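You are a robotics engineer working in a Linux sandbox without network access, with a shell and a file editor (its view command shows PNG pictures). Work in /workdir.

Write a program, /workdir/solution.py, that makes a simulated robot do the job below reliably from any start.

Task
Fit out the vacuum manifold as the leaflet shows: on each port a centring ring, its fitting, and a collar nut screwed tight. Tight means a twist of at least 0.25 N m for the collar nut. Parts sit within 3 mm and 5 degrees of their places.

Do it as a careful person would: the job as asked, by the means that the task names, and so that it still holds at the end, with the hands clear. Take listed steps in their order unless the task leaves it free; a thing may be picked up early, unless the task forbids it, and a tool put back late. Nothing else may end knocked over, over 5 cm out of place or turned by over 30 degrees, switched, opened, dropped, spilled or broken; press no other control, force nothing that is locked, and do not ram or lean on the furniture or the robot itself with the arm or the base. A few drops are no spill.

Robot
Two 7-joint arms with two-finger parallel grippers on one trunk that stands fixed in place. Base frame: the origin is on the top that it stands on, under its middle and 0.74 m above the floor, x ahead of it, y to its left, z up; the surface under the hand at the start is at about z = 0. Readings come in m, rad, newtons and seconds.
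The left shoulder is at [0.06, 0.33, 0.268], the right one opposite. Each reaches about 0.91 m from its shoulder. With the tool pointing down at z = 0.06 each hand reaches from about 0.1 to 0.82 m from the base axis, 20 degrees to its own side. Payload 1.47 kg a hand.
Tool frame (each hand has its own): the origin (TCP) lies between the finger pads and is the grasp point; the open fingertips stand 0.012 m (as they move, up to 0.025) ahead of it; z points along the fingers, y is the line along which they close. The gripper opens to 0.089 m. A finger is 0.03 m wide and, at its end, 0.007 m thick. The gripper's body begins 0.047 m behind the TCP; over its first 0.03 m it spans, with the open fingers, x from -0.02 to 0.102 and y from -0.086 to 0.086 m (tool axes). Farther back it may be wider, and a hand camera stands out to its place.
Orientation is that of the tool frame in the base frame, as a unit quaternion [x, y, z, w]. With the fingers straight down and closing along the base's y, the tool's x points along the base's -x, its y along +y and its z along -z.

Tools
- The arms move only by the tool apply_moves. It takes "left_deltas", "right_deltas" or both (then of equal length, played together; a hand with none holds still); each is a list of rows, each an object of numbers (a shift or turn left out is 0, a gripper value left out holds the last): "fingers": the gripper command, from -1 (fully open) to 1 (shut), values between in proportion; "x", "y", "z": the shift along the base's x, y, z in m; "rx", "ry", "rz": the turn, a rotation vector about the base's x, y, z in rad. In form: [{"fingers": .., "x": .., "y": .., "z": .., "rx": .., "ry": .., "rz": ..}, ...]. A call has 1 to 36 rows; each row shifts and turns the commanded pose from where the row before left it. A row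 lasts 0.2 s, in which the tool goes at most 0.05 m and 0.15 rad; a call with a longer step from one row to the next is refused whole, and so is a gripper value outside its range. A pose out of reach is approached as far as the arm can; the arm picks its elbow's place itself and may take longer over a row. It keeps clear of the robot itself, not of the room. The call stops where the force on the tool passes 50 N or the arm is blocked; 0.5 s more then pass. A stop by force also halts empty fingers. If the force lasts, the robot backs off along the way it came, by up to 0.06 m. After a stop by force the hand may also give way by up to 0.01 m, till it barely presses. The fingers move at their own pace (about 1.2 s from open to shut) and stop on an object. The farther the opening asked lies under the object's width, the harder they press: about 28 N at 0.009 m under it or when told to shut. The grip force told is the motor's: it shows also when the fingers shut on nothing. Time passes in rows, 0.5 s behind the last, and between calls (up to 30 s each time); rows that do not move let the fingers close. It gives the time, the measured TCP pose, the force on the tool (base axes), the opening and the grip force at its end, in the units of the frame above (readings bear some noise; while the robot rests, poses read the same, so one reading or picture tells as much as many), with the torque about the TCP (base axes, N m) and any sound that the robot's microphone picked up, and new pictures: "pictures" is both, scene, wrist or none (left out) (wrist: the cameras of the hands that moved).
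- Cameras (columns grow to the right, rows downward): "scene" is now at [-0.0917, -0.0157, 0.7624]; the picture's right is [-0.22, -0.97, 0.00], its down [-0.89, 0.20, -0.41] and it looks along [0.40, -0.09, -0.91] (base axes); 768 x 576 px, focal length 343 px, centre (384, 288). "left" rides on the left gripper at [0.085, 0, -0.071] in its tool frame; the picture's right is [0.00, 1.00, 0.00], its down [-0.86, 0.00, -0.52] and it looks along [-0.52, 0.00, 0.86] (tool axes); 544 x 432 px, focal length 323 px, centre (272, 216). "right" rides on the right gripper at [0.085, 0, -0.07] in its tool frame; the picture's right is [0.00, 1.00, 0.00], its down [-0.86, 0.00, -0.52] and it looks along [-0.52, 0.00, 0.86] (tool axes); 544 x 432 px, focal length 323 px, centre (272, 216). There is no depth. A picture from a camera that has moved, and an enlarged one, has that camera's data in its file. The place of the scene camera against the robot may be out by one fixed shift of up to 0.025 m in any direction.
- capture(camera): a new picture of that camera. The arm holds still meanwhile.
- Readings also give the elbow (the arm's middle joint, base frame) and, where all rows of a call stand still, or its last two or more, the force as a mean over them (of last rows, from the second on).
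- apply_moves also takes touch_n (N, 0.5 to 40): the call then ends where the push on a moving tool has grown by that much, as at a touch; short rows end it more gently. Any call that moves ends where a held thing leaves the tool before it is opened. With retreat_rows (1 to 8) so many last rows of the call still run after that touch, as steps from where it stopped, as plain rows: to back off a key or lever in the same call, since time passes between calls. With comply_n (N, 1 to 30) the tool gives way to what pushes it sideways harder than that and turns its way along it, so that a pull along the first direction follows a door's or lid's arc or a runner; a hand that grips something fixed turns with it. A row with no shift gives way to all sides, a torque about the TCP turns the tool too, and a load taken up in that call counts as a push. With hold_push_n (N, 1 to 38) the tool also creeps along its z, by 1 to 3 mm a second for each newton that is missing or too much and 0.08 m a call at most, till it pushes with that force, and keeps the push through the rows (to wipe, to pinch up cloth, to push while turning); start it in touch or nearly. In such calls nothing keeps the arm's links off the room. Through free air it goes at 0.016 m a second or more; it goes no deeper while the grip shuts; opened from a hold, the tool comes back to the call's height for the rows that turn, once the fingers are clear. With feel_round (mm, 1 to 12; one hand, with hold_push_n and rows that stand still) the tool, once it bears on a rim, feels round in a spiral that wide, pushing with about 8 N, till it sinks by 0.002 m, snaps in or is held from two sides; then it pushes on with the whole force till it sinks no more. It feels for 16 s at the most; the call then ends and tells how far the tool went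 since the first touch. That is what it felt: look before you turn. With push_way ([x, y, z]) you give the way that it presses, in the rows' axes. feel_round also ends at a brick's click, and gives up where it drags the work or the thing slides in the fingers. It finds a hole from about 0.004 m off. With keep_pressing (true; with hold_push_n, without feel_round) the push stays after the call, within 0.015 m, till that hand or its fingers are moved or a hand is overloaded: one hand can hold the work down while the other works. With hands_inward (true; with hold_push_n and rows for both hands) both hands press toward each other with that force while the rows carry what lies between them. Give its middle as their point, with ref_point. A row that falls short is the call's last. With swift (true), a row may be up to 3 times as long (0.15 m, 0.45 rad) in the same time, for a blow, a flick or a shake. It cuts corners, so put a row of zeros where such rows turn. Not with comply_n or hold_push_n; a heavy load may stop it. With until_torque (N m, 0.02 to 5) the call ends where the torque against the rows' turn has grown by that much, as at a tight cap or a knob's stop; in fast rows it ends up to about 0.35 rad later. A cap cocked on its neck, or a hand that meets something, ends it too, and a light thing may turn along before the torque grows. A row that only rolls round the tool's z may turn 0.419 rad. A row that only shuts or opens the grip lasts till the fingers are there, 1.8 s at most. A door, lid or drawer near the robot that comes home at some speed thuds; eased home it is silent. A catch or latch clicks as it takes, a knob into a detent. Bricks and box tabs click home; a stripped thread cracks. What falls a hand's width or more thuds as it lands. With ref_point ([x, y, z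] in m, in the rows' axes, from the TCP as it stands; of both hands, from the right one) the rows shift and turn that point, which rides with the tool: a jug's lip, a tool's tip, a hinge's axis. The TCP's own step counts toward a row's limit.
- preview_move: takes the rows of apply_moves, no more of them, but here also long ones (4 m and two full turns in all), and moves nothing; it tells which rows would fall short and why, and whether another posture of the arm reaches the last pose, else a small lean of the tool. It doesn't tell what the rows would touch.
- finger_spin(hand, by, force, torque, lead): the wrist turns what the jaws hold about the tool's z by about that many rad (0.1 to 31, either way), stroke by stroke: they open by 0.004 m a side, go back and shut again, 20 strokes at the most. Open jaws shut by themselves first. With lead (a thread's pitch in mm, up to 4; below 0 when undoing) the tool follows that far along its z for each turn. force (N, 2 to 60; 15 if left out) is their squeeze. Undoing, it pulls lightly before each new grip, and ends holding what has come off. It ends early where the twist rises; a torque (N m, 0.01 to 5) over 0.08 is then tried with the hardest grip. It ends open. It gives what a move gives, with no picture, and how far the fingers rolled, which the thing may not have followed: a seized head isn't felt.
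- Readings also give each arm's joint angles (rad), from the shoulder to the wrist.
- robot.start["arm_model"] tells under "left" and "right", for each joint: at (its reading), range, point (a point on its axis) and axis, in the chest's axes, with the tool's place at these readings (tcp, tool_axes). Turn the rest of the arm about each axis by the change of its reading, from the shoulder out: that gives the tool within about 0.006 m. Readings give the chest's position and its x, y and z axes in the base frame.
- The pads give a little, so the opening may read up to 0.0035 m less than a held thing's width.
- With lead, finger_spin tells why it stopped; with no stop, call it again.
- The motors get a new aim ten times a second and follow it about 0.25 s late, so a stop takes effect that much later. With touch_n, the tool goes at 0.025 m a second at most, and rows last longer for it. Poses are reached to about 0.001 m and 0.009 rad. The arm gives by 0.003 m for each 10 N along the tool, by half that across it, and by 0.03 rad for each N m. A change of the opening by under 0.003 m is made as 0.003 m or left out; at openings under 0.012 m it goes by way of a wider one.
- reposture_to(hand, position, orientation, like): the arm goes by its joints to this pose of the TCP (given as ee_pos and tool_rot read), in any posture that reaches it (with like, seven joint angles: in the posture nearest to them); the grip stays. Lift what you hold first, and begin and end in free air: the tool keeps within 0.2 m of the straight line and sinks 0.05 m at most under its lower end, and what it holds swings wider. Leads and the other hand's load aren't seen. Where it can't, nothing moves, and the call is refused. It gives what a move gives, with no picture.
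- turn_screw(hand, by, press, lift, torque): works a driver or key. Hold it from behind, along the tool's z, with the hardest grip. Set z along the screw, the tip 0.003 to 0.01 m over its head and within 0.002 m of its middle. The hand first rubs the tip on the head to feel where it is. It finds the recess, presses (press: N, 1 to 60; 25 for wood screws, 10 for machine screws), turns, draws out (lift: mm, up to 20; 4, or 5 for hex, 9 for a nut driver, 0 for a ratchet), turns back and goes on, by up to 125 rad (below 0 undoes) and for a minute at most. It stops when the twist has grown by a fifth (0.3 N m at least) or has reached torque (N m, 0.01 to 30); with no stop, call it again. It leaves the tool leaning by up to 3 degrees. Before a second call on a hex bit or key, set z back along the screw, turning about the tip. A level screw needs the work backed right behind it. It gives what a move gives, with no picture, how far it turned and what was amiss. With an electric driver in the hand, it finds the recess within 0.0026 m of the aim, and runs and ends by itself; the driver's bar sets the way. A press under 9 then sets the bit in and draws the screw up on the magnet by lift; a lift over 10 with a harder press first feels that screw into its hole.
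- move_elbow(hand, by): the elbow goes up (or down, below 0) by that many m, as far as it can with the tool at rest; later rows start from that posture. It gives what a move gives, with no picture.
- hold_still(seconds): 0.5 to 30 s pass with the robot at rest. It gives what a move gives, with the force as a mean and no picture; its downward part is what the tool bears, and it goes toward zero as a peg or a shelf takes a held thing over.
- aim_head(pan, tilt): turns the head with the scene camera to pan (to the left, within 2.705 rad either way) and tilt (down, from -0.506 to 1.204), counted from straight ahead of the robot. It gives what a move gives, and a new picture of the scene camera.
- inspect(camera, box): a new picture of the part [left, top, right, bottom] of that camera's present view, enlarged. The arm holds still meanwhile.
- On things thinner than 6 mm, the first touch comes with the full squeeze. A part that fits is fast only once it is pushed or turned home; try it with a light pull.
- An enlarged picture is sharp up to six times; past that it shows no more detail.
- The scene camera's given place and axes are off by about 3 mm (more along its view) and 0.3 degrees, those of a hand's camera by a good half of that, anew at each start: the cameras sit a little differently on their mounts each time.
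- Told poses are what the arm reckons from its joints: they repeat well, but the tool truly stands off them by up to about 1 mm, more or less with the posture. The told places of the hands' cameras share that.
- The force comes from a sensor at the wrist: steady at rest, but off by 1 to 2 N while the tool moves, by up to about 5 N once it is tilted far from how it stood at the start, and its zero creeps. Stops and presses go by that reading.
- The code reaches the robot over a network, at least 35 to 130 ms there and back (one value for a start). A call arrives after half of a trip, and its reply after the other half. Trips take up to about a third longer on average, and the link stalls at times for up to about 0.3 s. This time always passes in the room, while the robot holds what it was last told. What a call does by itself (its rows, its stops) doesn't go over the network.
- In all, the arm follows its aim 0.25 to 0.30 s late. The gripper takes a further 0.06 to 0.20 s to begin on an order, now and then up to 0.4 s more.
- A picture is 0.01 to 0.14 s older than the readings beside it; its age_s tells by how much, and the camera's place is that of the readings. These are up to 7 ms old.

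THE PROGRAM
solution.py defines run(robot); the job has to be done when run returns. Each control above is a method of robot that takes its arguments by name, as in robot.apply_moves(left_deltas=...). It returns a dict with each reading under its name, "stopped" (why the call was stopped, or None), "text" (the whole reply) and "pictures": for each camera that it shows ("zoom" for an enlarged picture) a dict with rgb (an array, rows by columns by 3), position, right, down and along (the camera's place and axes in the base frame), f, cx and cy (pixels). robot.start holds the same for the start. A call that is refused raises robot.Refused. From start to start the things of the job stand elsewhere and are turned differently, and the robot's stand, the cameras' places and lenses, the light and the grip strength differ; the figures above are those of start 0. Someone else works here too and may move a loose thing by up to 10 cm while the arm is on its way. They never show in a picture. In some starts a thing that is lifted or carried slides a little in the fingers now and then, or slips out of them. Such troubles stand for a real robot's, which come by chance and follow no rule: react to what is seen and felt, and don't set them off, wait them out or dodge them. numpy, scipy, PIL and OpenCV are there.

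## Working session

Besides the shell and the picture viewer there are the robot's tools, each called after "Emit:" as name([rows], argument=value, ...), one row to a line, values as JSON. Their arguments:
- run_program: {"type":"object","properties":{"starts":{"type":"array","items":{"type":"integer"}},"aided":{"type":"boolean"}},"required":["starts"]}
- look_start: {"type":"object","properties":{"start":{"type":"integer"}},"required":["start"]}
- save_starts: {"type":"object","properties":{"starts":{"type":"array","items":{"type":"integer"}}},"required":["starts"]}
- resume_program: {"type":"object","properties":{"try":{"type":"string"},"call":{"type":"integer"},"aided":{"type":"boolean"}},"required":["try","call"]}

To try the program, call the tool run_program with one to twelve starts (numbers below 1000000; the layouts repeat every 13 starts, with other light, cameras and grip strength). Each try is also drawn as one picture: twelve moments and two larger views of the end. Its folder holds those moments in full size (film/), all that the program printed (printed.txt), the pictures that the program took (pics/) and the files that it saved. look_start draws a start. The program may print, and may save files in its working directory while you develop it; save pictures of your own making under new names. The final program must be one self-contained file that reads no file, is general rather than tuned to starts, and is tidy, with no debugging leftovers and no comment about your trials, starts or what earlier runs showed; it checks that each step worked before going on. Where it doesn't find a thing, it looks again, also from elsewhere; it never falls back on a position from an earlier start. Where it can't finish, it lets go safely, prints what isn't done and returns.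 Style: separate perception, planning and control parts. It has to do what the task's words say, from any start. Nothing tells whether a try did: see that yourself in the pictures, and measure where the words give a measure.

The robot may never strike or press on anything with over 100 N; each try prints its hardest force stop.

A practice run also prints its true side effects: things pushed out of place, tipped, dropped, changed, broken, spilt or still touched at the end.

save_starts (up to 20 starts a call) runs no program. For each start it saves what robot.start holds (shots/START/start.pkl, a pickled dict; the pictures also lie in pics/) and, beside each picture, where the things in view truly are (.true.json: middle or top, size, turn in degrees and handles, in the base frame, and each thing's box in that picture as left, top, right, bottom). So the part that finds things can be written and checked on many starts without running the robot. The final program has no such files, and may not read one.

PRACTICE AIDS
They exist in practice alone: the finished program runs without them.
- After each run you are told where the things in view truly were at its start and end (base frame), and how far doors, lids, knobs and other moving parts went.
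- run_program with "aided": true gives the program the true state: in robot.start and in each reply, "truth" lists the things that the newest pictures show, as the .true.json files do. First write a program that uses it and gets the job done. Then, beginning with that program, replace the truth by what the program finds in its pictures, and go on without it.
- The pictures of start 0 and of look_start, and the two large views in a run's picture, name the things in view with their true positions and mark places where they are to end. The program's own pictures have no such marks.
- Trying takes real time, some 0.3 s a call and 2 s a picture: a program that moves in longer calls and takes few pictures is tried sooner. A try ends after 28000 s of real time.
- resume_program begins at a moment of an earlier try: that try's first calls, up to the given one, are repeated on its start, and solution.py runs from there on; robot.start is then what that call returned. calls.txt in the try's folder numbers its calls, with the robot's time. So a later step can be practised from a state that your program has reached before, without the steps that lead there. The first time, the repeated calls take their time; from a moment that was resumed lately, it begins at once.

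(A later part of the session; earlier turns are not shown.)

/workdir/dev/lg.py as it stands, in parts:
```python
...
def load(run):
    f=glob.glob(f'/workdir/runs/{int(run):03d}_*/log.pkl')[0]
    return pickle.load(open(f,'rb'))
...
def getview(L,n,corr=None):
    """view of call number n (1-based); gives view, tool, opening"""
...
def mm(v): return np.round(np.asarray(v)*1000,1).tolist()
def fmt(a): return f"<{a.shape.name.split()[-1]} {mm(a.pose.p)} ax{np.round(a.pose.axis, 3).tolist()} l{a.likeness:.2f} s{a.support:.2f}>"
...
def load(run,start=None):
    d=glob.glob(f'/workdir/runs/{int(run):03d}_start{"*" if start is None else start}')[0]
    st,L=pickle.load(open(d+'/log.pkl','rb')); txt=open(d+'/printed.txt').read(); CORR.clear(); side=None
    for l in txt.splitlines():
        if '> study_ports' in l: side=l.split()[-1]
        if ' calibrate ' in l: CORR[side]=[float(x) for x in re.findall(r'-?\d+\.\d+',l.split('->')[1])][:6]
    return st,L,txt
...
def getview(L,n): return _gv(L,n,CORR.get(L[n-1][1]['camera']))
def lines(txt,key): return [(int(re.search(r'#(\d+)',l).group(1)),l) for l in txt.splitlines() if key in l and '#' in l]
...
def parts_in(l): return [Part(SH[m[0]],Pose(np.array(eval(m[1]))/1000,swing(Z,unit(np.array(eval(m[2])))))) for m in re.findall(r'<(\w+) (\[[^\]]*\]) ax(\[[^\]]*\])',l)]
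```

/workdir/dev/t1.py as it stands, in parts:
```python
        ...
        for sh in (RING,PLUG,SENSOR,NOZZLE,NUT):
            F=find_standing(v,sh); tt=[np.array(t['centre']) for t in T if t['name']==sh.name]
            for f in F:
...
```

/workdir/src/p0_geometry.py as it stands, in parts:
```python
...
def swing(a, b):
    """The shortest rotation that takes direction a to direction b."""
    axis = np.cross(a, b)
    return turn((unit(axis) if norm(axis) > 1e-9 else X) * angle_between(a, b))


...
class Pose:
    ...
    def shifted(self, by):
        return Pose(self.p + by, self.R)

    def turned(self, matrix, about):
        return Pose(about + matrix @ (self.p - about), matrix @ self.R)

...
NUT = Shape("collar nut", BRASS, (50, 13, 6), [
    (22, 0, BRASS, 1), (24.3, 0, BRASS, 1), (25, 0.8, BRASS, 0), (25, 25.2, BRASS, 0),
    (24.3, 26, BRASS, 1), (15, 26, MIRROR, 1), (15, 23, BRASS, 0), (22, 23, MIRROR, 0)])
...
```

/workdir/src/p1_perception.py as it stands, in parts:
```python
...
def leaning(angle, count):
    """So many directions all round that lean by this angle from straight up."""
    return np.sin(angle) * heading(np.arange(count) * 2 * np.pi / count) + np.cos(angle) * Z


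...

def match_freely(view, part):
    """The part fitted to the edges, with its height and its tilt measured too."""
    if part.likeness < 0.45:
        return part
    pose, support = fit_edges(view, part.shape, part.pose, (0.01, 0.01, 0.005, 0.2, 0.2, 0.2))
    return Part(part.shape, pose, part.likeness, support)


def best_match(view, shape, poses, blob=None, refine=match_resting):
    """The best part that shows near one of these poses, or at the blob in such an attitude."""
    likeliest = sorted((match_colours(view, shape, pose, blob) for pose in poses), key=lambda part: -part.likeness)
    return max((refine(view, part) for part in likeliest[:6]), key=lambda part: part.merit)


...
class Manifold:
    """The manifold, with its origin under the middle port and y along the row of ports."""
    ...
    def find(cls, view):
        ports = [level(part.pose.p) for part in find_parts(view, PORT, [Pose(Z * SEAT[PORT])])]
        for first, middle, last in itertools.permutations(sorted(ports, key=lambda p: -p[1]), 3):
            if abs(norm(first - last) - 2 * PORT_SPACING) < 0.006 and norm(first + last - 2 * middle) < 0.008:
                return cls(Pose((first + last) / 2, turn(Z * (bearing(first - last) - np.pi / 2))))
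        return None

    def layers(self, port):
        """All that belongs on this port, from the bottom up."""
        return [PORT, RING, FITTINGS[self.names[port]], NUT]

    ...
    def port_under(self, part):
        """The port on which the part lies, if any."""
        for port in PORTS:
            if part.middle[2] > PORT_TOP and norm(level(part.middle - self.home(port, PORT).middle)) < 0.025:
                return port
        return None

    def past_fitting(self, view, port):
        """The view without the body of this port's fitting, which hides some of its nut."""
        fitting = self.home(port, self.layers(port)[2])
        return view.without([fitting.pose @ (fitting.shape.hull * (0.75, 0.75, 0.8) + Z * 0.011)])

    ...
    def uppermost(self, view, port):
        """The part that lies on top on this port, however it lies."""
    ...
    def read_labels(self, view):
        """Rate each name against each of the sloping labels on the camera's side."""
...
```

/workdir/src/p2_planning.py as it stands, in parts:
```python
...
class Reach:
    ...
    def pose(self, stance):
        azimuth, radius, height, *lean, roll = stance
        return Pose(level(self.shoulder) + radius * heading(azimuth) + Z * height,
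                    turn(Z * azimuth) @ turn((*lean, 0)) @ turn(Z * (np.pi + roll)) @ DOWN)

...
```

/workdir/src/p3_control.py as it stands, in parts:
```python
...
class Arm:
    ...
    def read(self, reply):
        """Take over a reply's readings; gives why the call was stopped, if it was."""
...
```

```bash
cd /workdir && sed -i "s/F=find_standing(v,sh)/F=find_parts(v,sh,[resting(sh,Z)])/" dev/t1.py && python3 dev/t1.py && cat > /tmp/a.py <<'EOF'
exec(open('/workdir/dev/lg.py').read())
for s in range(4):
    st,L,txt=load(10,s)
    man=None
    for n in range(1,len(L)):
        if L[n-1][0]=='capture' and n>20:
            v=getview(L,n)[0]; m=Manifold.find(v)
            if m and not man: man=m
            if man:
                man.read_labels(v)
                if man.names: break
    for n,l in lines(txt,'match_freely'):
        ps=parts_in(l); v,tool,op=getview(L,n); port=man.port_under(ps[0]); t=time.time()
        r=man.uppermost(v,port)
        alts=[]
        for shape in man.layers(port):
            home=man.home(port,shape)
            perched = [home.pose.turned(swing(Z, axis), home.middle).shifted(Z * 0.005) for axis in (Z, *leaning(0.2, 6))]
            alts.append(round(best_match(man.past_fitting(v, port) if shape is NUT else v,shape,[home.pose]+perched,refine=match_freely).merit,2))
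        print(s,port,fmt(r),mm(r.middle-man.home(port,r.shape).middle),alts,round(time.time()-t,1))
        man.stacks[port].append(ps[0].shape)
EOF
python3 /tmp/a.py
```

```text
miss 12 right hose nozzle [ 0.325 -0.322  0.024]
nobench 18 right
miss 20 right vent plug [ 0.363 -0.218  0.024]
0.3456663168393649
vent plug 16 [[0.78, 0.81, 0.87, 0.95], [0.68, 0.78, 0.84, 0.93], [1.48, 1.58, 1.71, 1.84], [0.7, 0.87, 1.69, 4.11]]
vacuum sensor 21 [[0.61, 0.68, 0.74, 0.83], [0.67, 0.76, 0.83, 1.0], [1.43, 1.44, 1.56, 1.82], [0.47, 0.65, 1.8, 4.24]]
collar nut 84 [[0.57, 0.8, 0.93, 0.98], [0.43, 0.56, 0.74, 0.92], [1.18, 1.46, 1.64, 1.89], [0.24, 0.9, 2.01, 7.47]]
centring ring 51 [[0.65, 0.74, 0.91, 0.97], [0.39, 0.55, 0.72, 0.93], [1.2, 1.42, 1.58, 1.88], [0.42, 0.68, 1.86, 5.04]]
hose nozzle 8 [[0.7, 0.79, 0.86, 0.95], [0.59, 0.61, 0.74, 0.86], [1.41, 1.46, 1.59, 1.74], [1.11, 1.37, 2.09, 3.04]]
8
0 0 <ring [259.7, -18.0, 73.0] ax[-0.003, 0.001, 1.0] l0.83 s0.99> [-1.0, 0.2, 1.0] [1.19, 1.82, 0.3, 0.27] 0.8
0 1 <ring [259.5, -107.4, 73.1] ax[-0.002, 0.0, 1.0] l0.96 s0.99> [-1.3, 0.8, 1.1] [1.17, 1.95, 0.33, 0.28] 0.8
0 2 <ring [262.1, -200.1, 73.6] ax[-0.097, 0.125, 0.987] l0.80 s0.94> [0.6, -1.1, 1.5] [1.24, 1.73, 0.85, 0.24] 0.9
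1 0 <ring [262.4, -321.6, 75.1] ax[-0.069, 0.119, 0.991] l0.93 s0.89> [2.2, -2.5, 3.1] [1.23, 1.82, 0.25, 0.24] 0.8
1 1 <ring [260.0, -410.4, 73.4] ax[0.019, 0.16, 0.987] l0.92 s0.99> [0.1, -1.0, 1.3] [1.19, 1.91, 0.83, 0.27] 0.8
2 0 <ring [259.5, -68.0, 72.0] ax[-0.0, 0.004, 1.0] l0.93 s0.99> [-0.5, 0.1, -0.0] [1.23, 1.92, 0.24, 0.27] 0.8
2 1 <ring [259.1, -157.7, 72.0] ax[-0.003, -0.0, 1.0] l0.94 s1.00> [-0.8, 0.5, -0.0] [1.33, 1.93, 0.31, 0.26] 0.7
2 2 <ring [260.1, -247.9, 72.2] ax[-0.004, 0.0, 1.0] l0.91 s1.00> [0.3, 0.2, 0.2] [1.21, 1.91, 0.94, 0.26] 0.9
2 0 <plug [259.6, -67.9, 83.7] ax[-0.004, -0.004, 1.0] l0.93 s0.96> [-0.6, 0.1, 1.7] [0.94, 0.34, 1.89, 0.19] 0.8
2 1 <sensor [259.6, -157.8, 81.8] ax[-0.007, -0.004, 1.0] l0.94 s0.97> [-0.5, 0.3, -0.2] [0.32, 0.29, 1.9, 0.2] 0.5
2 2 <nozzle [259.0, -248.9, 83.0] ax[0.009, 0.004, 1.0] l0.98 s0.82> [-0.5, -0.7, 1.0] [0.31, 0.31, 1.8, 0.25] 0.4
2 0 <nut [259.6, -67.8, 66.8] ax[-0.006, -0.001, 1.0] l0.80 s0.90> [-0.5, 0.4, -0.2] [0.38, 0.18, 1.17, 1.7] 0.8
2 1 <nut [259.8, -157.8, 66.3] ax[0.003, -0.007, 1.0] l0.69 s0.92> [-0.0, 0.2, -0.7] [0.11, 0.11, 1.23, 1.61] 0.9
2 2 <nut [259.9, -248.0, 66.2] ax[0.004, -0.004, 1.0] l0.82 s0.95> [0.2, 0.1, -0.8] [0.16, 0.24, 1.02, 1.76] 0.8
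3 0 <ring [260.4, -17.8, 72.3] ax[0.004, 0.002, 1.0] l0.94 s0.99> [1.0, -0.5, 0.3] [1.23, 1.93, 0.25, 0.28] 0.8
3 1 <ring [257.9, -108.0, 74.2] ax[0.123, 0.031, 0.992] l0.89 s0.99> [-0.8, -0.4, 2.1] [1.3, 1.88, 0.31, 0.27] 0.8
```

Emit:
run_program(starts=[0,1,3,4,5,6,7,8,9,10,11,12], aided=true)

```text
start 0: the program ran to its end; ended at 724 s after 265 calls; force stops 0; side effects: none; picture: runs/011_start0/film.png
truly, at the start (base frame, m): centring ring middle [0.143, -0.063, 0.007], turned -12.0 degrees; vent plug middle [0.516, 0.184, 0.024], turned 163.0 degrees; centring ring middle [0.189, 0.172, 0.007], turned 82.0 degrees; vacuum sensor middle [0.384, -0.065, 0.026], turned -140.0 degrees; centring ring middle [0.261, 0.108, 0.007], turned 3.0 degrees; hose nozzle middle [0.129, 0.017, 0.024], turned -1.0 degrees; collar nut middle [0.322, -0.283, 0.013], turned -104.0 degrees; collar nut middle [0.155, -0.183, 0.013], turned 109.0 degrees; collar nut middle [0.374, -0.162, 0.013], turned 107.0 degrees; leaflet middle [0.558, -0.095, 0.133], turned -90.0 degrees; stirrer gland middle [0.262, -0.469, 0.077], turned -90.0 degrees; stem thermometer middle [0.2, -0.469, 0.049], turned -90.0 degrees; scrap tray middle [0.29, 0.287, 0.018], turned -90.0 degrees; paddle stirrer middle [0.475, -0.565, 0.09], turned -90.0 degrees; hand nut middle [0.26, 0.426, 0.084], turned -90.0 degrees; gland cap middle [0.3, -0.58, 0.007], turned -90.0 degrees
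truly, at the end (base frame, m): vent plug middle [0.26, -0.017, 0.106], turned 173.0 degrees; vacuum sensor middle [0.26, -0.107, 0.108], turned -127.0 degrees; hose nozzle middle [0.26, -0.198, 0.106], turned -53.0 degrees; collar nut middle [0.26, -0.018, 0.08], turned -46.0 degrees; collar nut middle [0.26, -0.198, 0.08], turned 85.0 degrees; collar nut middle [0.26, -0.108, 0.08], turned 18.0 degrees; hand nut middle [0.26, 0.518, 0.084], turned -90.0 degrees; stirrer gland middle [0.262, -0.469, 0.077], turned -90.0 degrees; stem thermometer middle [0.2, -0.469, 0.049], turned -90.0 degrees; pump cover middle [0.26, 0.472, 0.077], turned -90.0 degrees; hand nut middle [0.26, 0.426, 0.084], turned -90.0 degrees; bearing plate middle [0.26, 0.472, 0.061], turned -90.0 degrees; wear plate middle [0.26, 0.472, 0.052], turned -90.0 degrees; thermometer pocket middle [0.138, -0.469, 0.05], turned -90.0 degrees; glass kettle middle [0.303, -0.725, 0.07], turned -90.0 degrees; gland cap middle [0.3, -0.58, 0.007], turned -90.0 degrees
   approach 0.0640 -> <goal left [132.3, -132.7, 30.7] st[-1.42, 0.47, 0.03, 0.13, -0.22, 0.54] c-0.70> 
[585 #232] > lose <nut [129.3, -130.8, 0.0] ax[0.003, 0.0, 1.0] l1.00 s1.00>
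[588 #236]    look  -> . +<nut [129.8, -130.3, 0.0] ax[0.0, 0.0, 1.0] l0.91 s0.83> -nut
[588 #236] > pick_up [<nut [129.8, -130.3, 0.0] ax[0.0, 0.0, 1.0] l0.91 s0.83>]
[590 #238]    approach 0.0640 -> <goal left [129.8, -130.3, 29.6] st[-1.42, 0.47, 0.03, 0.0, 0.0, 0.55] c0.02> 
[590 #239]    look  -> . 
[590 #239]    confirm <nut [129.5, -130.1, 0.0] ax[0.0, 0.0, 1.0] l0.91 s0.83> -> None 
[595 #242]    confirm <nut [129.5, -130.1, 0.0] ax[0.0, 0.0, 1.0] l0.91 s0.83> -> None 
[597 #243]    grip left <nut [130.2, -130.9, 0.0] ax[0.0, 0.0, 1.0] l0.91 s0.83> -> True tcp[129.6, -129.9, 29.2] F[0.4, 0.9, 0.3] op0.05 sq27.5 held<nut [130.4, -130.7, 0.0] ax[-0.002, -0.002, 1.0] l1.00 s1.00>
[599 #244] > put_on 2
[602 #246]    approach 0.0640 -> <goal left [259.7, -196.1, 96.2] st[-1.21, 0.56, 0.1, 0.0, -0.0, 0.34] c0.00> 
[602 #247]    find_held <pose [259.6, -196.8, 209.1]> <nut [1.1, 0.0, 29.2] ax[0.001, 0.0, -1.0] l1.00 s1.00> 0.0500 -> <nut [0.4, -0.3, 29.2] ax[0.001, 0.0, -1.0] l1.00 s0.85> 
[602 #247]    line_up 2 <nozzle [260.5, -197.0, 82.0] ax[0.0, 0.0, 1.0] l1.00 s1.00> -> <nozzle [260.3, -197.2, 82.0] ax[0.0, 0.0, 1.0] l0.89 s0.77> 
[608 #250]    lower_onto <nozzle [260.3, -197.2, 82.0] ax[0.0, 0.0, 1.0] l0.89 s0.77> -> True tcp[259.4, -197.2, 102.4] F[-1.3, 1.8, -1.4] op0.05 sq27.3 held<nut [259.9, -197.3, 73.2] ax[0.001, -0.001, 1.0] l1.00 s1.00>
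[611 #253]    uppermost 2 -> <nut [259.5, -196.3, 71.4] ax[0.003, -0.008, 1.0] l0.85 s0.95> home[260.5, -197.0]
[611 #253] > turn_nut 2 <nut [259.5, -196.3, 71.4] ax[0.003, -0.008, 1.0] l0.85 s0.95> 1
[614 #256]    approach 0.0640 -> <goal left [260.5, -197.0, 101.0] st[-1.21, 0.56, 0.1, 0.0, 0.0, 0.33] c0.00> 
[689 #259]      fingers rolled: 18.675
[689 #259]      strokes: 7
[689 #259]    spin left 25.0000 0.4500 -> False tcp[260.2, -197.6, 95.3] F[0.4, 0.8, 0.2] op0.0745 sq0.0
[713 #260]    STOP finger_spin the twist at the wrist rose to the torque asked for
[713 #260]      fingers rolled: 0.524
[713 #260]      strokes: 2
[713 #260]    spin left 25.0000 0.4500 -> True tcp[260.1, -197.6, 94.8] F[0.3, 0.8, -0.1] op0.0745 sq0.2
[715 #262]    uppermost 2 -> <nut [259.8, -196.6, 65.6] ax[0.002, -0.007, 1.0] l0.80 s0.97> home[260.5, -197.0]
[715 #262] > finish 
The manifold is fitted out.
sim 724.1 real 757 cpu 25 calls 265 pics 63

start 1: the program ran to its end; ended at 99 s after 61 calls; force stops 0; side effects: none; picture: runs/011_start1/film.png
truly, at the start (base frame, m): centring ring middle [0.262, -0.199, 0.007], turned 146.0 degrees; vent plug middle [0.18, -0.326, 0.024], turned -93.0 degrees; centring ring middle [0.129, -0.119, 0.007], turned 113.0 degrees; vacuum sensor middle [0.435, -0.096, 0.026], turned 166.0 degrees; centring ring middle [0.367, -0.276, 0.007], turned -28.0 degrees; hose nozzle middle [0.136, -0.487, 0.024], turned 136.0 degrees; collar nut middle [0.363, -0.515, 0.013], turned -55.0 degrees; collar nut middle [0.118, -0.588, 0.013], turned 42.0 degrees; collar nut middle [0.391, -0.367, 0.013], turned 76.0 degrees; stem thermometer middle [0.2, -0.769, 0.049], turned -90.0 degrees; stirrer gland middle [0.262, -0.769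, 0.077], turned -90.0 degrees; thermometer pocket middle [0.138, -0.769, 0.05], turned -90.0 degrees; head plate middle [0.152, -0.895, 0.022], turned 90.0 degrees; scrap tray middle [0.29, -0.013, 0.018], turned -90.0 degrees; leaflet middle [0.539, 0.172, 0.133], turned -90.0 degrees; gland cap middle [0.3, -0.88, 0.007], turned -90.0 degrees
truly, at the end (base frame, m): centring ring middle [0.262, -0.199, 0.007], turned 146.0 degrees; vent plug middle [0.18, -0.326, 0.024], turned -93.0 degrees; centring ring middle [0.129, -0.119, 0.007], turned 113.0 degrees; vacuum sensor middle [0.435, -0.096, 0.026], turned 166.0 degrees; centring ring middle [0.367, -0.276, 0.007], turned -28.0 degrees; hose nozzle middle [0.136, -0.487, 0.024], turned 136.0 degrees; collar nut middle [0.363, -0.515, 0.013], turned -55.0 degrees; collar nut middle [0.118, -0.588, 0.013], turned 42.0 degrees; collar nut middle [0.391, -0.367, 0.013], turned 76.0 degrees; stirrer gland middle [0.262, -0.769, 0.077], turned -90.0 degrees; stem thermometer middle [0.2, -0.769, 0.049], turned -90.0 degrees; thermometer pocket middle [0.138, -0.769, 0.05], turned -90.0 degrees; hand nut middle [0.26, 0.218, 0.084], turned -90.0 degrees
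[0 #3]    look  -> . +<ring [366.2, -275.4, 0.0] ax[0.0, 0.0, 1.0] l0.87 s0.95> +<sensor [434.0, -94.5, -0.0] ax[0.0, 0.0, 1.0] l0.86 s0.90>
[0 #8]    look  -> . +<nozzle [133.8, -487.7, -0.0] ax[0.0, 0.0, 1.0] l0.93 s0.79> +<nut [387.2, -367.9, -0.0] ax[0.0, 0.0, 1.0] l0.88 s0.92> +<nut [116.6, -586.8, 0.0] ax[0.0, 0.0, 1.0] l0.90 s0.79> +<nut [359.2, -514.5, 0.0] ax[0.0, 0.0, 1.0] l0.86 s0.85>
[15 #12]    approach 0.0890 -> <goal right [290.3, -232.7, 330.0] st[0.4, 0.25, 0.33, 0.0, 0.0, -1.1] c0.03> 
[15 #14]    look  -> . +<plug [181.7, -327.8, 0.0] ax[0.0, 0.0, 1.0] l0.95 s0.89>
[20 #17]    approach 0.0890 -> <goal right [234.2, -150.8, 330.0] st[0.8, 0.25, 0.33, 0.0, 0.0, -1.1] c0.16> 
[20 #19]    look  -> . +<ring [263.1, -200.3, -0.0] ax[0.0, 0.0, 1.0] l1.00 s1.00>
[25 #22]    approach 0.0890 -> <goal right [382.4, -193.8, 330.0] st[0.4, 0.35, 0.33, 0.0, 0.0, 0.0] c0.30> 
[25 #24]    look  -> . +<ring [132.5, -119.4, 0.0] ax[0.0, 0.0, 1.0] l0.88 s0.96>
[30 #26]    approach 0.0890 -> <goal right [52.7, -80.2, 330.0] st[1.6, 0.25, 0.33, 0.0, 0.0, 0.0] c0.49> 
[30 #29]    look  -> . 
[38 #32]    approach 0.0890 -> <goal right [259.3, 182.5, 330.0] st[1.2, 0.55, 0.33, 0.0, 0.0, 0.0] c0.56> 
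[38 #33]    look  -> . 
[48 #36]    approach 0.0890 -> <goal right [52.7, -580.0, 330.0] st[-1.6, 0.25, 0.33, 0.0, 0.0, 0.0] c0.59> 
[48 #39]    look  -> . +<ring [258.3, -204.2, -0.0] ax[0.0, 0.0, 1.0] l0.85 s0.96> -ring
[58 #42]    approach 0.0890 -> <goal right [610.0, -330.1, 330.0] st[0.0, 0.55, 0.33, 0.0, 0.0, 0.0] c0.64> 
[58 #43]    look  -> . 
[65 #45]    approach 0.0890 -> <goal right [52.7, -80.2, 330.0] st[1.6, 0.25, 0.33, 0.0, 0.0, -2.2] c0.64> 
[65 #46]    look  -> . 
[73 #49]    approach 0.0890 -> <goal right [443.2, 64.4, 330.0] st[0.8, 0.55, 0.33, 0.0, 0.0, -2.2] c0.74> 
[73 #50]    look  -> . 
[80 #52]    approach 0.0890 -> <goal right [566.6, -544.3, 330.0] st[-0.4, 0.55, 0.33, 0.0, 0.0, -2.2] c0.84> 
[80 #53]    look  -> . 
[87 #55]    approach 0.0890 -> <goal right [46.9, 119.7, 330.0] st[1.6, 0.45, 0.33, 0.0, 0.0, -2.2] c0.89> 
[87 #56]    look  -> . 
[94 #58]    approach 0.0890 -> <goal right [566.6, -115.9, 330.0] st[0.4, 0.55, 0.33, 0.0, 0.0, -2.2] c0.98> 
[94 #59]    look  -> . 
Stopped: the manifold is nowhere to be seen.
[94 #59] > finish 
Not done: all rings, fittings and nuts.
sim 99.5 real 105 cpu 19 calls 61 pics 27

start 3: the program ran to its end; ended at 605 s after 251 calls; force stops 0; side effects: none; picture: runs/011_start3/film.png
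truly, at the start (base frame, m): centring ring middle [0.372, -0.077, 0.007], turned 23.0 degrees; vent plug middle [0.172, -0.062, 0.024], turned -84.0 degrees; centring ring middle [0.451, 0.202, 0.007], turned 164.0 degrees; vacuum sensor middle [0.135, 0.168, 0.026], turned -121.0 degrees; centring ring middle [0.156, -0.164, 0.007], turned 140.0 degrees; hose nozzle middle [0.226, 0.068, 0.024], turned -5.0 degrees; collar nut middle [0.337, 0.097, 0.013], turned 81.0 degrees; collar nut middle [0.36, -0.25, 0.013], turned 128.0 degrees; collar nut middle [0.377, -0.165, 0.013], turned -161.0 degrees; leaflet middle [0.588, -0.131, 0.133], turned -87.0 degrees; scrap tray middle [0.29, 0.287, 0.018], turned -90.0 degrees; stirrer gland middle [0.262, -0.469, 0.077], turned -90.0 degrees; stem thermometer middle [0.2, -0.469, 0.049], turned -90.0 degrees; hand nut middle [0.26, 0.426, 0.084], turned -90.0 degrees; paddle stirrer middle [0.475, -0.565, 0.09], turned -90.0 degrees
truly, at the end (base frame, m): vent plug middle [0.26, -0.018, 0.106], turned -74.0 degrees; vacuum sensor middle [0.26, -0.108, 0.108], turned -122.0 degrees; hose nozzle middle [0.26, -0.198, 0.106], turned -15.0 degrees; collar nut middle [0.26, -0.108, 0.08], turned 50.0 degrees; collar nut middle [0.26, -0.198, 0.08], turned 120.0 degrees; collar nut middle [0.26, -0.018, 0.08], turned 179.0 degrees; hand nut middle [0.26, 0.518, 0.084], turned -90.0 degrees; stem thermometer middle [0.2, -0.469, 0.049], turned -90.0 degrees; stirrer gland middle [0.262, -0.469, 0.077], turned -90.0 degrees; pump cover middle [0.26, 0.472, 0.077], turned -90.0 degrees; hand nut middle [0.26, 0.426, 0.084], turned -90.0 degrees; bearing plate middle [0.26, 0.472, 0.061], turned -90.0 degrees; wear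 plate middle [0.26, 0.472, 0.052], turned -90.0 degrees; thermometer pocket middle [0.138, -0.469, 0.05], turned -90.0 degrees; glass kettle middle [0.303, -0.725, 0.07], turned -90.0 degrees; gland cap middle [0.3, -0.58, 0.007], turned -90.0 degrees
alse tcp[259.8, -107.6, 99.0] F[0.1, -0.2, -0.1] op0.074 sq0.1
[477 #218]    STOP finger_spin the twist at the wrist rose to the torque asked for
[477 #218]      fingers rolled: 0.175
[477 #218]      strokes: 2
[477 #218]    spin left 25.0000 0.4500 -> True tcp[259.9, -108.1, 98.5] F[0.3, 0.0, -0.3] op0.074 sq0.0
[479 #220]    uppermost 1 -> <nut [259.9, -107.0, 66.6] ax[-0.002, -0.004, 1.0] l0.79 s0.89> home[260.0, -107.6]
[479 #220] > pick_up [<nut [360.0, -249.9, 0.0] ax[0.0, 0.0, 1.0] l0.96 s0.78>]
[483 #222]    approach 0.0640 -> <goal left [360.0, -249.9, 29.6] st[-1.09, 0.65, 0.03, 0.0, 0.0, -0.13] c0.05> 
[483 #223]    look  -> . -nut
[483 #223]    confirm <nut [359.9, -249.4, 0.0] ax[0.0, 0.0, 1.0] l0.96 s0.78> -> None 
[487 #226]    confirm <nut [359.9, -249.4, 0.0] ax[0.0, 0.0, 1.0] l0.96 s0.78> -> None 
[490 #227]    grip left <nut [359.6, -249.4, 0.0] ax[0.0, 0.0, 1.0] l0.96 s0.78> -> True tcp[360.0, -249.8, 29.8] F[0.0, 0.5, 0.4] op0.0496 sq27.0 held<nut [359.8, -249.3, -0.0] ax[0.001, 0.0, 1.0] l1.00 s1.00>
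[491 #228] > put_on 2
[493 #230]    approach 0.0640 -> <goal left [260.3, -198.1, 96.8] st[-1.21, 0.56, 0.1, 0.0, 0.0, -0.19] c0.00> 
[493 #231]    find_held <pose [260.4, -197.4, 209.7]> <nut [-0.5, 0.0, 29.8] ax[-0.002, -0.0, -1.0] l1.00 s1.00> 0.0496 -> <nut [-0.1, 0.3, 29.8] ax[-0.002, 0.0, -1.0] l1.00 s0.80> 
[493 #231]    line_up 2 <nozzle [260.2, -197.6, 82.0] ax[0.0, 0.0, 1.0] l1.00 s1.00> -> <nozzle [259.4, -197.8, 82.0] ax[0.0, 0.0, 1.0] l0.92 s0.82> 
[502 #236]    lower_onto <nozzle [259.4, -197.8, 82.0] ax[0.0, 0.0, 1.0] l0.92 s0.82> -> True tcp[260.0, -197.2, 102.9] F[-0.1, 2.0, -0.1] op0.0496 sq27.5 held<nut [259.5, -197.1, 73.1] ax[0.003, -0.001, 1.0] l1.00 s1.00>
[506 #239]    uppermost 2 -> <nut [259.8, -197.0, 72.0] ax[-0.003, -0.003, 1.0] l0.78 s0.95> home[260.2, -197.6]
[506 #239] > turn_nut 2 <nut [259.8, -197.0, 72.0] ax[-0.003, -0.003, 1.0] l0.78 s0.95> 1
[508 #241]    approach 0.0640 -> <goal left [260.2, -197.6, 101.6] st[-1.21, 0.56, 0.1, 0.0, 0.0, -0.19] c0.00> 
[594 #246]    STOP finger_spin the twist at the wrist rose to the torque asked for
[594 #246]      fingers rolled: 18.047
[594 #246]      strokes: 8
[594 #246]    spin left 25.0000 0.4500 -> True tcp[260.4, -198.2, 97.3] F[0.4, -0.2, 0.2] op0.0748 sq0.1
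[596 #248]    uppermost 2 -> <nut [260.4, -197.8, 66.2] ax[0.001, 0.002, 1.0] l0.82 s0.93> home[260.2, -197.6]
[596 #248] > finish 
The manifold is fitted out.
sim 605.2 real 618 cpu 25 calls 251 pics 63

start 4: the program ran to its end; ended at 673 s after 284 calls; force stops 0; side effects: none; picture: runs/011_start4/film.png
truly, at the start (base frame, m): centring ring middle [0.398, -0.183, 0.007], turned 98.0 degrees; vent plug middle [0.341, -0.266, 0.024], turned 108.0 degrees; centring ring middle [0.252, 0.099, 0.007], turned 147.0 degrees; vacuum sensor middle [0.338, -0.159, 0.026], turned -3.0 degrees; centring ring middle [0.115, 0.009, 0.007], turned -57.0 degrees; hose nozzle middle [0.461, 0.171, 0.024], turned 117.0 degrees; collar nut middle [0.192, -0.082, 0.013], turned 148.0 degrees; collar nut middle [0.399, -0.05, 0.013], turned -45.0 degrees; stirrer gland middle [0.262, -0.469, 0.077], turned -90.0 degrees; paddle stirrer middle [0.475, -0.565, 0.09], turned -90.0 degrees; leaflet middle [0.567, -0.138, 0.133], turned -89.0 degrees; gland cap middle [0.3, -0.58, 0.007], turned -90.0 degrees; scrap tray middle [0.29, 0.287, 0.018], turned -90.0 degrees; glass kettle middle [0.303, -0.725, 0.07], turned -90.0 degrees
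truly, at the end (base frame, m): vent plug middle [0.259, -0.018, 0.106], turned 108.0 degrees; vacuum sensor middle [0.26, -0.108, 0.108], turned -12.0 degrees; hose nozzle middle [0.26, -0.199, 0.106], turned 67.0 degrees; collar nut middle [0.26, -0.198, 0.08], turned 158.0 degrees; collar nut middle [0.26, -0.108, 0.08], turned -175.0 degrees; collar nut middle [0.26, -0.018, 0.08], turned -56.0 degrees; hand nut middle [0.26, 0.518, 0.084], turned -90.0 degrees; stirrer gland middle [0.262, -0.469, 0.077], turned -90.0 degrees; stem thermometer middle [0.2, -0.469, 0.049], turned -90.0 degrees; pump cover middle [0.26, 0.472, 0.077], turned -90.0 degrees; hand nut middle [0.26, 0.426, 0.084], turned -90.0 degrees; bearing plate middle [0.26, 0.472, 0.061], turned -90.0 degrees; thermometer pocket middle [0.138, -0.469, 0.05], turned -90.0 degrees; glass kettle middle [0.303, -0.725, 0.07], turned -90.0 degrees; gland cap middle [0.3, -0.58, 0.007], turned -90.0 degrees; head plate middle [0.152, -0.595, 0.022], turned 90.0 degrees
1.1, -394.4, 31.5] F[-1.5, 0.0, -1.0] op0.05 sq27.2 held<nut [200.3, -395.2, -0.0] ax[0.001, -0.001, 1.0] l1.00 s1.00>
[538 #246] > set_down left
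[542 #249]    approach 0.0640 -> <goal left [389.8, -228.9, 31.5] st[-1.04, 0.65, 0.03, -0.17, -0.46, -0.36] c-0.68> 
[547 #251] > lose <nut [390.6, -230.3, -0.0] ax[-0.001, -0.003, 1.0] l1.00 s1.00>
[550 #255]    look  -> . +<nut [390.8, -230.5, 0.0] ax[0.0, 0.0, 1.0] l0.96 s0.85> -nut
[550 #255] > pick_up [<nut [390.8, -230.5, 0.0] ax[0.0, 0.0, 1.0] l0.96 s0.85>]
[553 #257]    approach 0.0640 -> <goal left [390.8, -230.5, 29.6] st[-1.04, 0.65, 0.03, 0.0, 0.0, -0.01] c0.02> 
[553 #258]    look  -> . 
[553 #258]    confirm <nut [390.6, -230.8, 0.0] ax[0.0, 0.0, 1.0] l0.96 s0.85> -> None 
[558 #261]    confirm <nut [390.6, -230.8, 0.0] ax[0.0, 0.0, 1.0] l0.96 s0.85> -> None 
[560 #262]    grip left <nut [390.4, -230.6, 0.0] ax[0.0, 0.0, 1.0] l0.96 s0.85> -> True tcp[390.3, -230.5, 29.8] F[-0.9, 0.2, 0.1] op0.05 sq26.7 held<nut [390.3, -230.7, 0.0] ax[0.002, 0.001, 1.0] l1.00 s1.00>
[562 #263] > put_on 2
[565 #265]    approach 0.0640 -> <goal left [260.6, -198.0, 96.8] st[-1.21, 0.56, 0.1, 0.0, 0.0, -0.01] c0.00> 
[565 #266]    find_held <pose [260.3, -198.4, 209.8]> <nut [0.2, 0.0, 29.8] ax[-0.001, -0.0, -1.0] l1.00 s1.00> 0.0500 -> <nut [0.5, -0.2, 29.8] ax[-0.001, 0.0, -1.0] l1.00 s0.81> 
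[565 #266]    line_up 2 <nozzle [260.6, -198.1, 82.0] ax[0.0, 0.0, 1.0] l1.00 s1.00> -> <nozzle [260.8, -199.3, 82.0] ax[0.0, 0.0, 1.0] l0.93 s0.82> 
[574 #271]    lower_onto <nozzle [260.8, -199.3, 82.0] ax[0.0, 0.0, 1.0] l0.93 s0.82> -> True tcp[260.1, -198.1, 103.1] F[-0.6, 1.3, -0.7] op0.05 sq26.7 held<nut [260.6, -198.3, 73.3] ax[-0.003, -0.007, 1.0] l1.00 s1.00>
[577 #274]    uppermost 2 -> <nut [260.4, -198.1, 72.4] ax[0.001, -0.002, 1.0] l0.83 s0.96> home[260.6, -198.1]
[577 #274] > turn_nut 2 <nut [260.4, -198.1, 72.4] ax[0.001, -0.002, 1.0] l0.83 s0.96> 1
[579 #276]    approach 0.0640 -> <goal left [260.6, -198.1, 102.0] st[-1.21, 0.57, 0.1, 0.0, 0.0, -0.01] c0.00> 
[662 #279]    STOP finger_spin the twist at the wrist rose to the torque asked for
[662 #279]      fingers rolled: 18.169
[662 #279]      strokes: 8
[662 #279]    spin left 25.0000 0.4500 -> True tcp[260.0, -197.8, 96.9] F[-0.3, -0.5, -0.5] op0.0745 sq0.1
[664 #281]    uppermost 2 -> <nut [260.7, -198.3, 66.3] ax[-0.004, -0.0, 1.0] l0.81 s0.95> home[260.6, -198.1]
[664 #281] > finish 
The manifold is fitted out.
sim 672.6 real 695 cpu 28 calls 284 pics 73

start 5: the program ran to its end; ended at 802 s after 345 calls; force stops 1, the hardest at 50 N; side effects: none; picture: runs/011_start5/film.png
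truly, at the start (base frame, m): centring ring middle [0.188, 0.211, 0.007], turned -29.0 degrees; vent plug middle [0.27, 0.141, 0.024], turned 60.0 degrees; centring ring middle [0.096, -0.056, 0.007], turned 180.0 degrees; vacuum sensor middle [0.355, -0.04, 0.026], turned -50.0 degrees; centring ring middle [0.158, -0.001, 0.007], turned 144.0 degrees; hose nozzle middle [0.362, 0.158, 0.024], turned 67.0 degrees; collar nut middle [0.157, -0.258, 0.013], turned -28.0 degrees; collar nut middle [0.402, -0.295, 0.013], turned -176.0 degrees; collar nut middle [0.371, -0.113, 0.013], turned -18.0 degrees; leaflet middle [0.587, -0.087, 0.133], turned -95.0 degrees; stirrer gland middle [0.262, -0.469, 0.077], turned -90.0 degrees; stem thermometer middle [0.2, -0.469, 0.049], turned -90.0 degrees; paddle stirrer middle [0.475, -0.565, 0.09], turned -90.0 degrees; gland cap middle [0.3, -0.58, 0.007], turned -90.0 degrees
truly, at the end (base frame, m): vent plug middle [0.26, -0.017, 0.106], turned 46.0 degrees; vacuum sensor middle [0.26, -0.108, 0.108], turned -61.0 degrees; hose nozzle middle [0.26, -0.198, 0.106], turned 43.0 degrees; collar nut middle [0.26, -0.198, 0.08], turned -45.0 degrees; collar nut middle [0.26, -0.108, 0.08], turned -151.0 degrees; collar nut middle [0.26, -0.018, 0.08], turned -42.0 degrees; hand nut middle [0.26, 0.518, 0.084], turned -90.0 degrees; stirrer gland middle [0.262, -0.469, 0.077], turned -90.0 degrees; stem thermometer middle [0.2, -0.469, 0.049], turned -90.0 degrees; pump cover middle [0.26, 0.472, 0.077], turned -90.0 degrees; hand nut middle [0.26, 0.426, 0.084], turned -90.0 degrees; bearing plate middle [0.26, 0.472, 0.061], turned -90.0 degrees; wear plate middle [0.26, 0.472, 0.052], turned -90.0 degrees; thermometer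 pocket middle [0.138, -0.469, 0.05], turned -90.0 degrees; glass kettle middle [0.303, -0.725, 0.07], turned -90.0 degrees; gland cap middle [0.3, -0.58, 0.007], turned -90.0 degrees
pproach 0.0640 -> <goal left [390.0, -140.4, 28.2] st[-0.96, 0.57, 0.03, -0.58, -0.82, -0.61] c-0.65> 
[631 #309] > lose <nut [390.6, -151.0, 0.0] ax[0.001, 0.004, 1.0] l1.00 s1.00>
[634 #313]    look  -> . +<nut [391.2, -150.4, 0.0] ax[0.0, 0.0, 1.0] l0.96 s0.82> -nut
[634 #313] > pick_up [<nut [391.2, -150.4, 0.0] ax[0.0, 0.0, 1.0] l0.96 s0.82>]
[641 #316]    approach 0.0640 -> <goal left [391.2, -150.4, 29.6] st[-0.97, 0.58, 0.03, 0.0, 0.0, -0.6] c0.02> 
[641 #317]    look  -> . 
[641 #317]    confirm <nut [390.8, -150.9, 0.0] ax[0.0, 0.0, 1.0] l0.96 s0.82> -> None 
[646 #320]    confirm <nut [390.8, -150.9, 0.0] ax[0.0, 0.0, 1.0] l0.96 s0.82> -> None 
[648 #321]    grip left <nut [390.9, -150.8, 0.0] ax[0.0, 0.0, 1.0] l0.96 s0.82> -> True tcp[390.5, -151.2, 29.5] F[-0.8, 0.2, 0.0] op0.0496 sq26.7 held<nut [390.5, -150.8, 0.0] ax[0.0, 0.0, 1.0] l1.00 s1.00>
[650 #322] > put_on 2
[654 #325]    approach 0.0640 -> <goal left [259.8, -198.5, 96.5] st[-1.21, 0.56, 0.1, 0.0, 0.0, -0.54] c0.00> 
[654 #326]    find_held <pose [259.8, -198.3, 209.3]> <nut [-0.4, 0.0, 29.5] ax[0.0, 0.0, -1.0] l1.00 s1.00> 0.0493 -> <nut [0.1, -0.4, 29.5] ax[0.0, -0.0, -1.0] l1.00 s0.77> 
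[654 #326]    line_up 2 <nozzle [259.8, -198.1, 82.0] ax[0.0, 0.0, 1.0] l1.00 s1.00> -> <nozzle [260.3, -198.3, 82.0] ax[0.0, 0.0, 1.0] l0.93 s0.80> 
[665 #332]    lower_onto <nozzle [260.3, -198.3, 82.0] ax[0.0, 0.0, 1.0] l0.93 s0.80> -> True tcp[260.0, -198.1, 102.9] F[-0.4, -1.1, -2.4] op0.0493 sq26.0 held<nut [260.2, -198.2, 73.4] ax[0.007, -0.002, 1.0] l1.00 s1.00>
[668 #335]    uppermost 2 -> <nut [260.0, -197.6, 72.3] ax[0.001, -0.009, 1.0] l0.83 s0.94> home[259.8, -198.1]
[668 #335] > turn_nut 2 <nut [260.0, -197.6, 72.3] ax[0.001, -0.009, 1.0] l0.83 s0.94> 1
[670 #337]    approach 0.0640 -> <goal left [259.8, -198.1, 101.9] st[-1.21, 0.56, 0.1, 0.0, 0.0, -0.54] c0.00> 
[745 #340]      fingers rolled: 18.5
[745 #340]      strokes: 7
[745 #340]    spin left 25.0000 0.4500 -> False tcp[259.8, -197.7, 96.9] F[-0.7, 0.0, 0.0] op0.0737 sq0.1
[793 #341]    STOP finger_spin the twist at the wrist rose to the torque asked for
[793 #341]      fingers rolled: 3.264
[793 #341]      strokes: 5
[793 #341]    spin left 25.0000 0.4500 -> True tcp[260.0, -197.3, 98.0] F[-0.8, 0.2, -0.1] op0.0737 sq0.1
[795 #343]    uppermost 2 -> <nut [260.3, -197.9, 66.8] ax[-0.003, -0.005, 1.0] l0.81 s0.93> home[259.8, -198.1]
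[795 #343] > finish 
The manifold is fitted out.
sim 802.2 real 845 cpu 32 calls 345 pics 84

start 6: the program ran to its end; ended at 1057 s after 775 calls; force stops 0; side effects: none; picture: runs/011_start6/film.png
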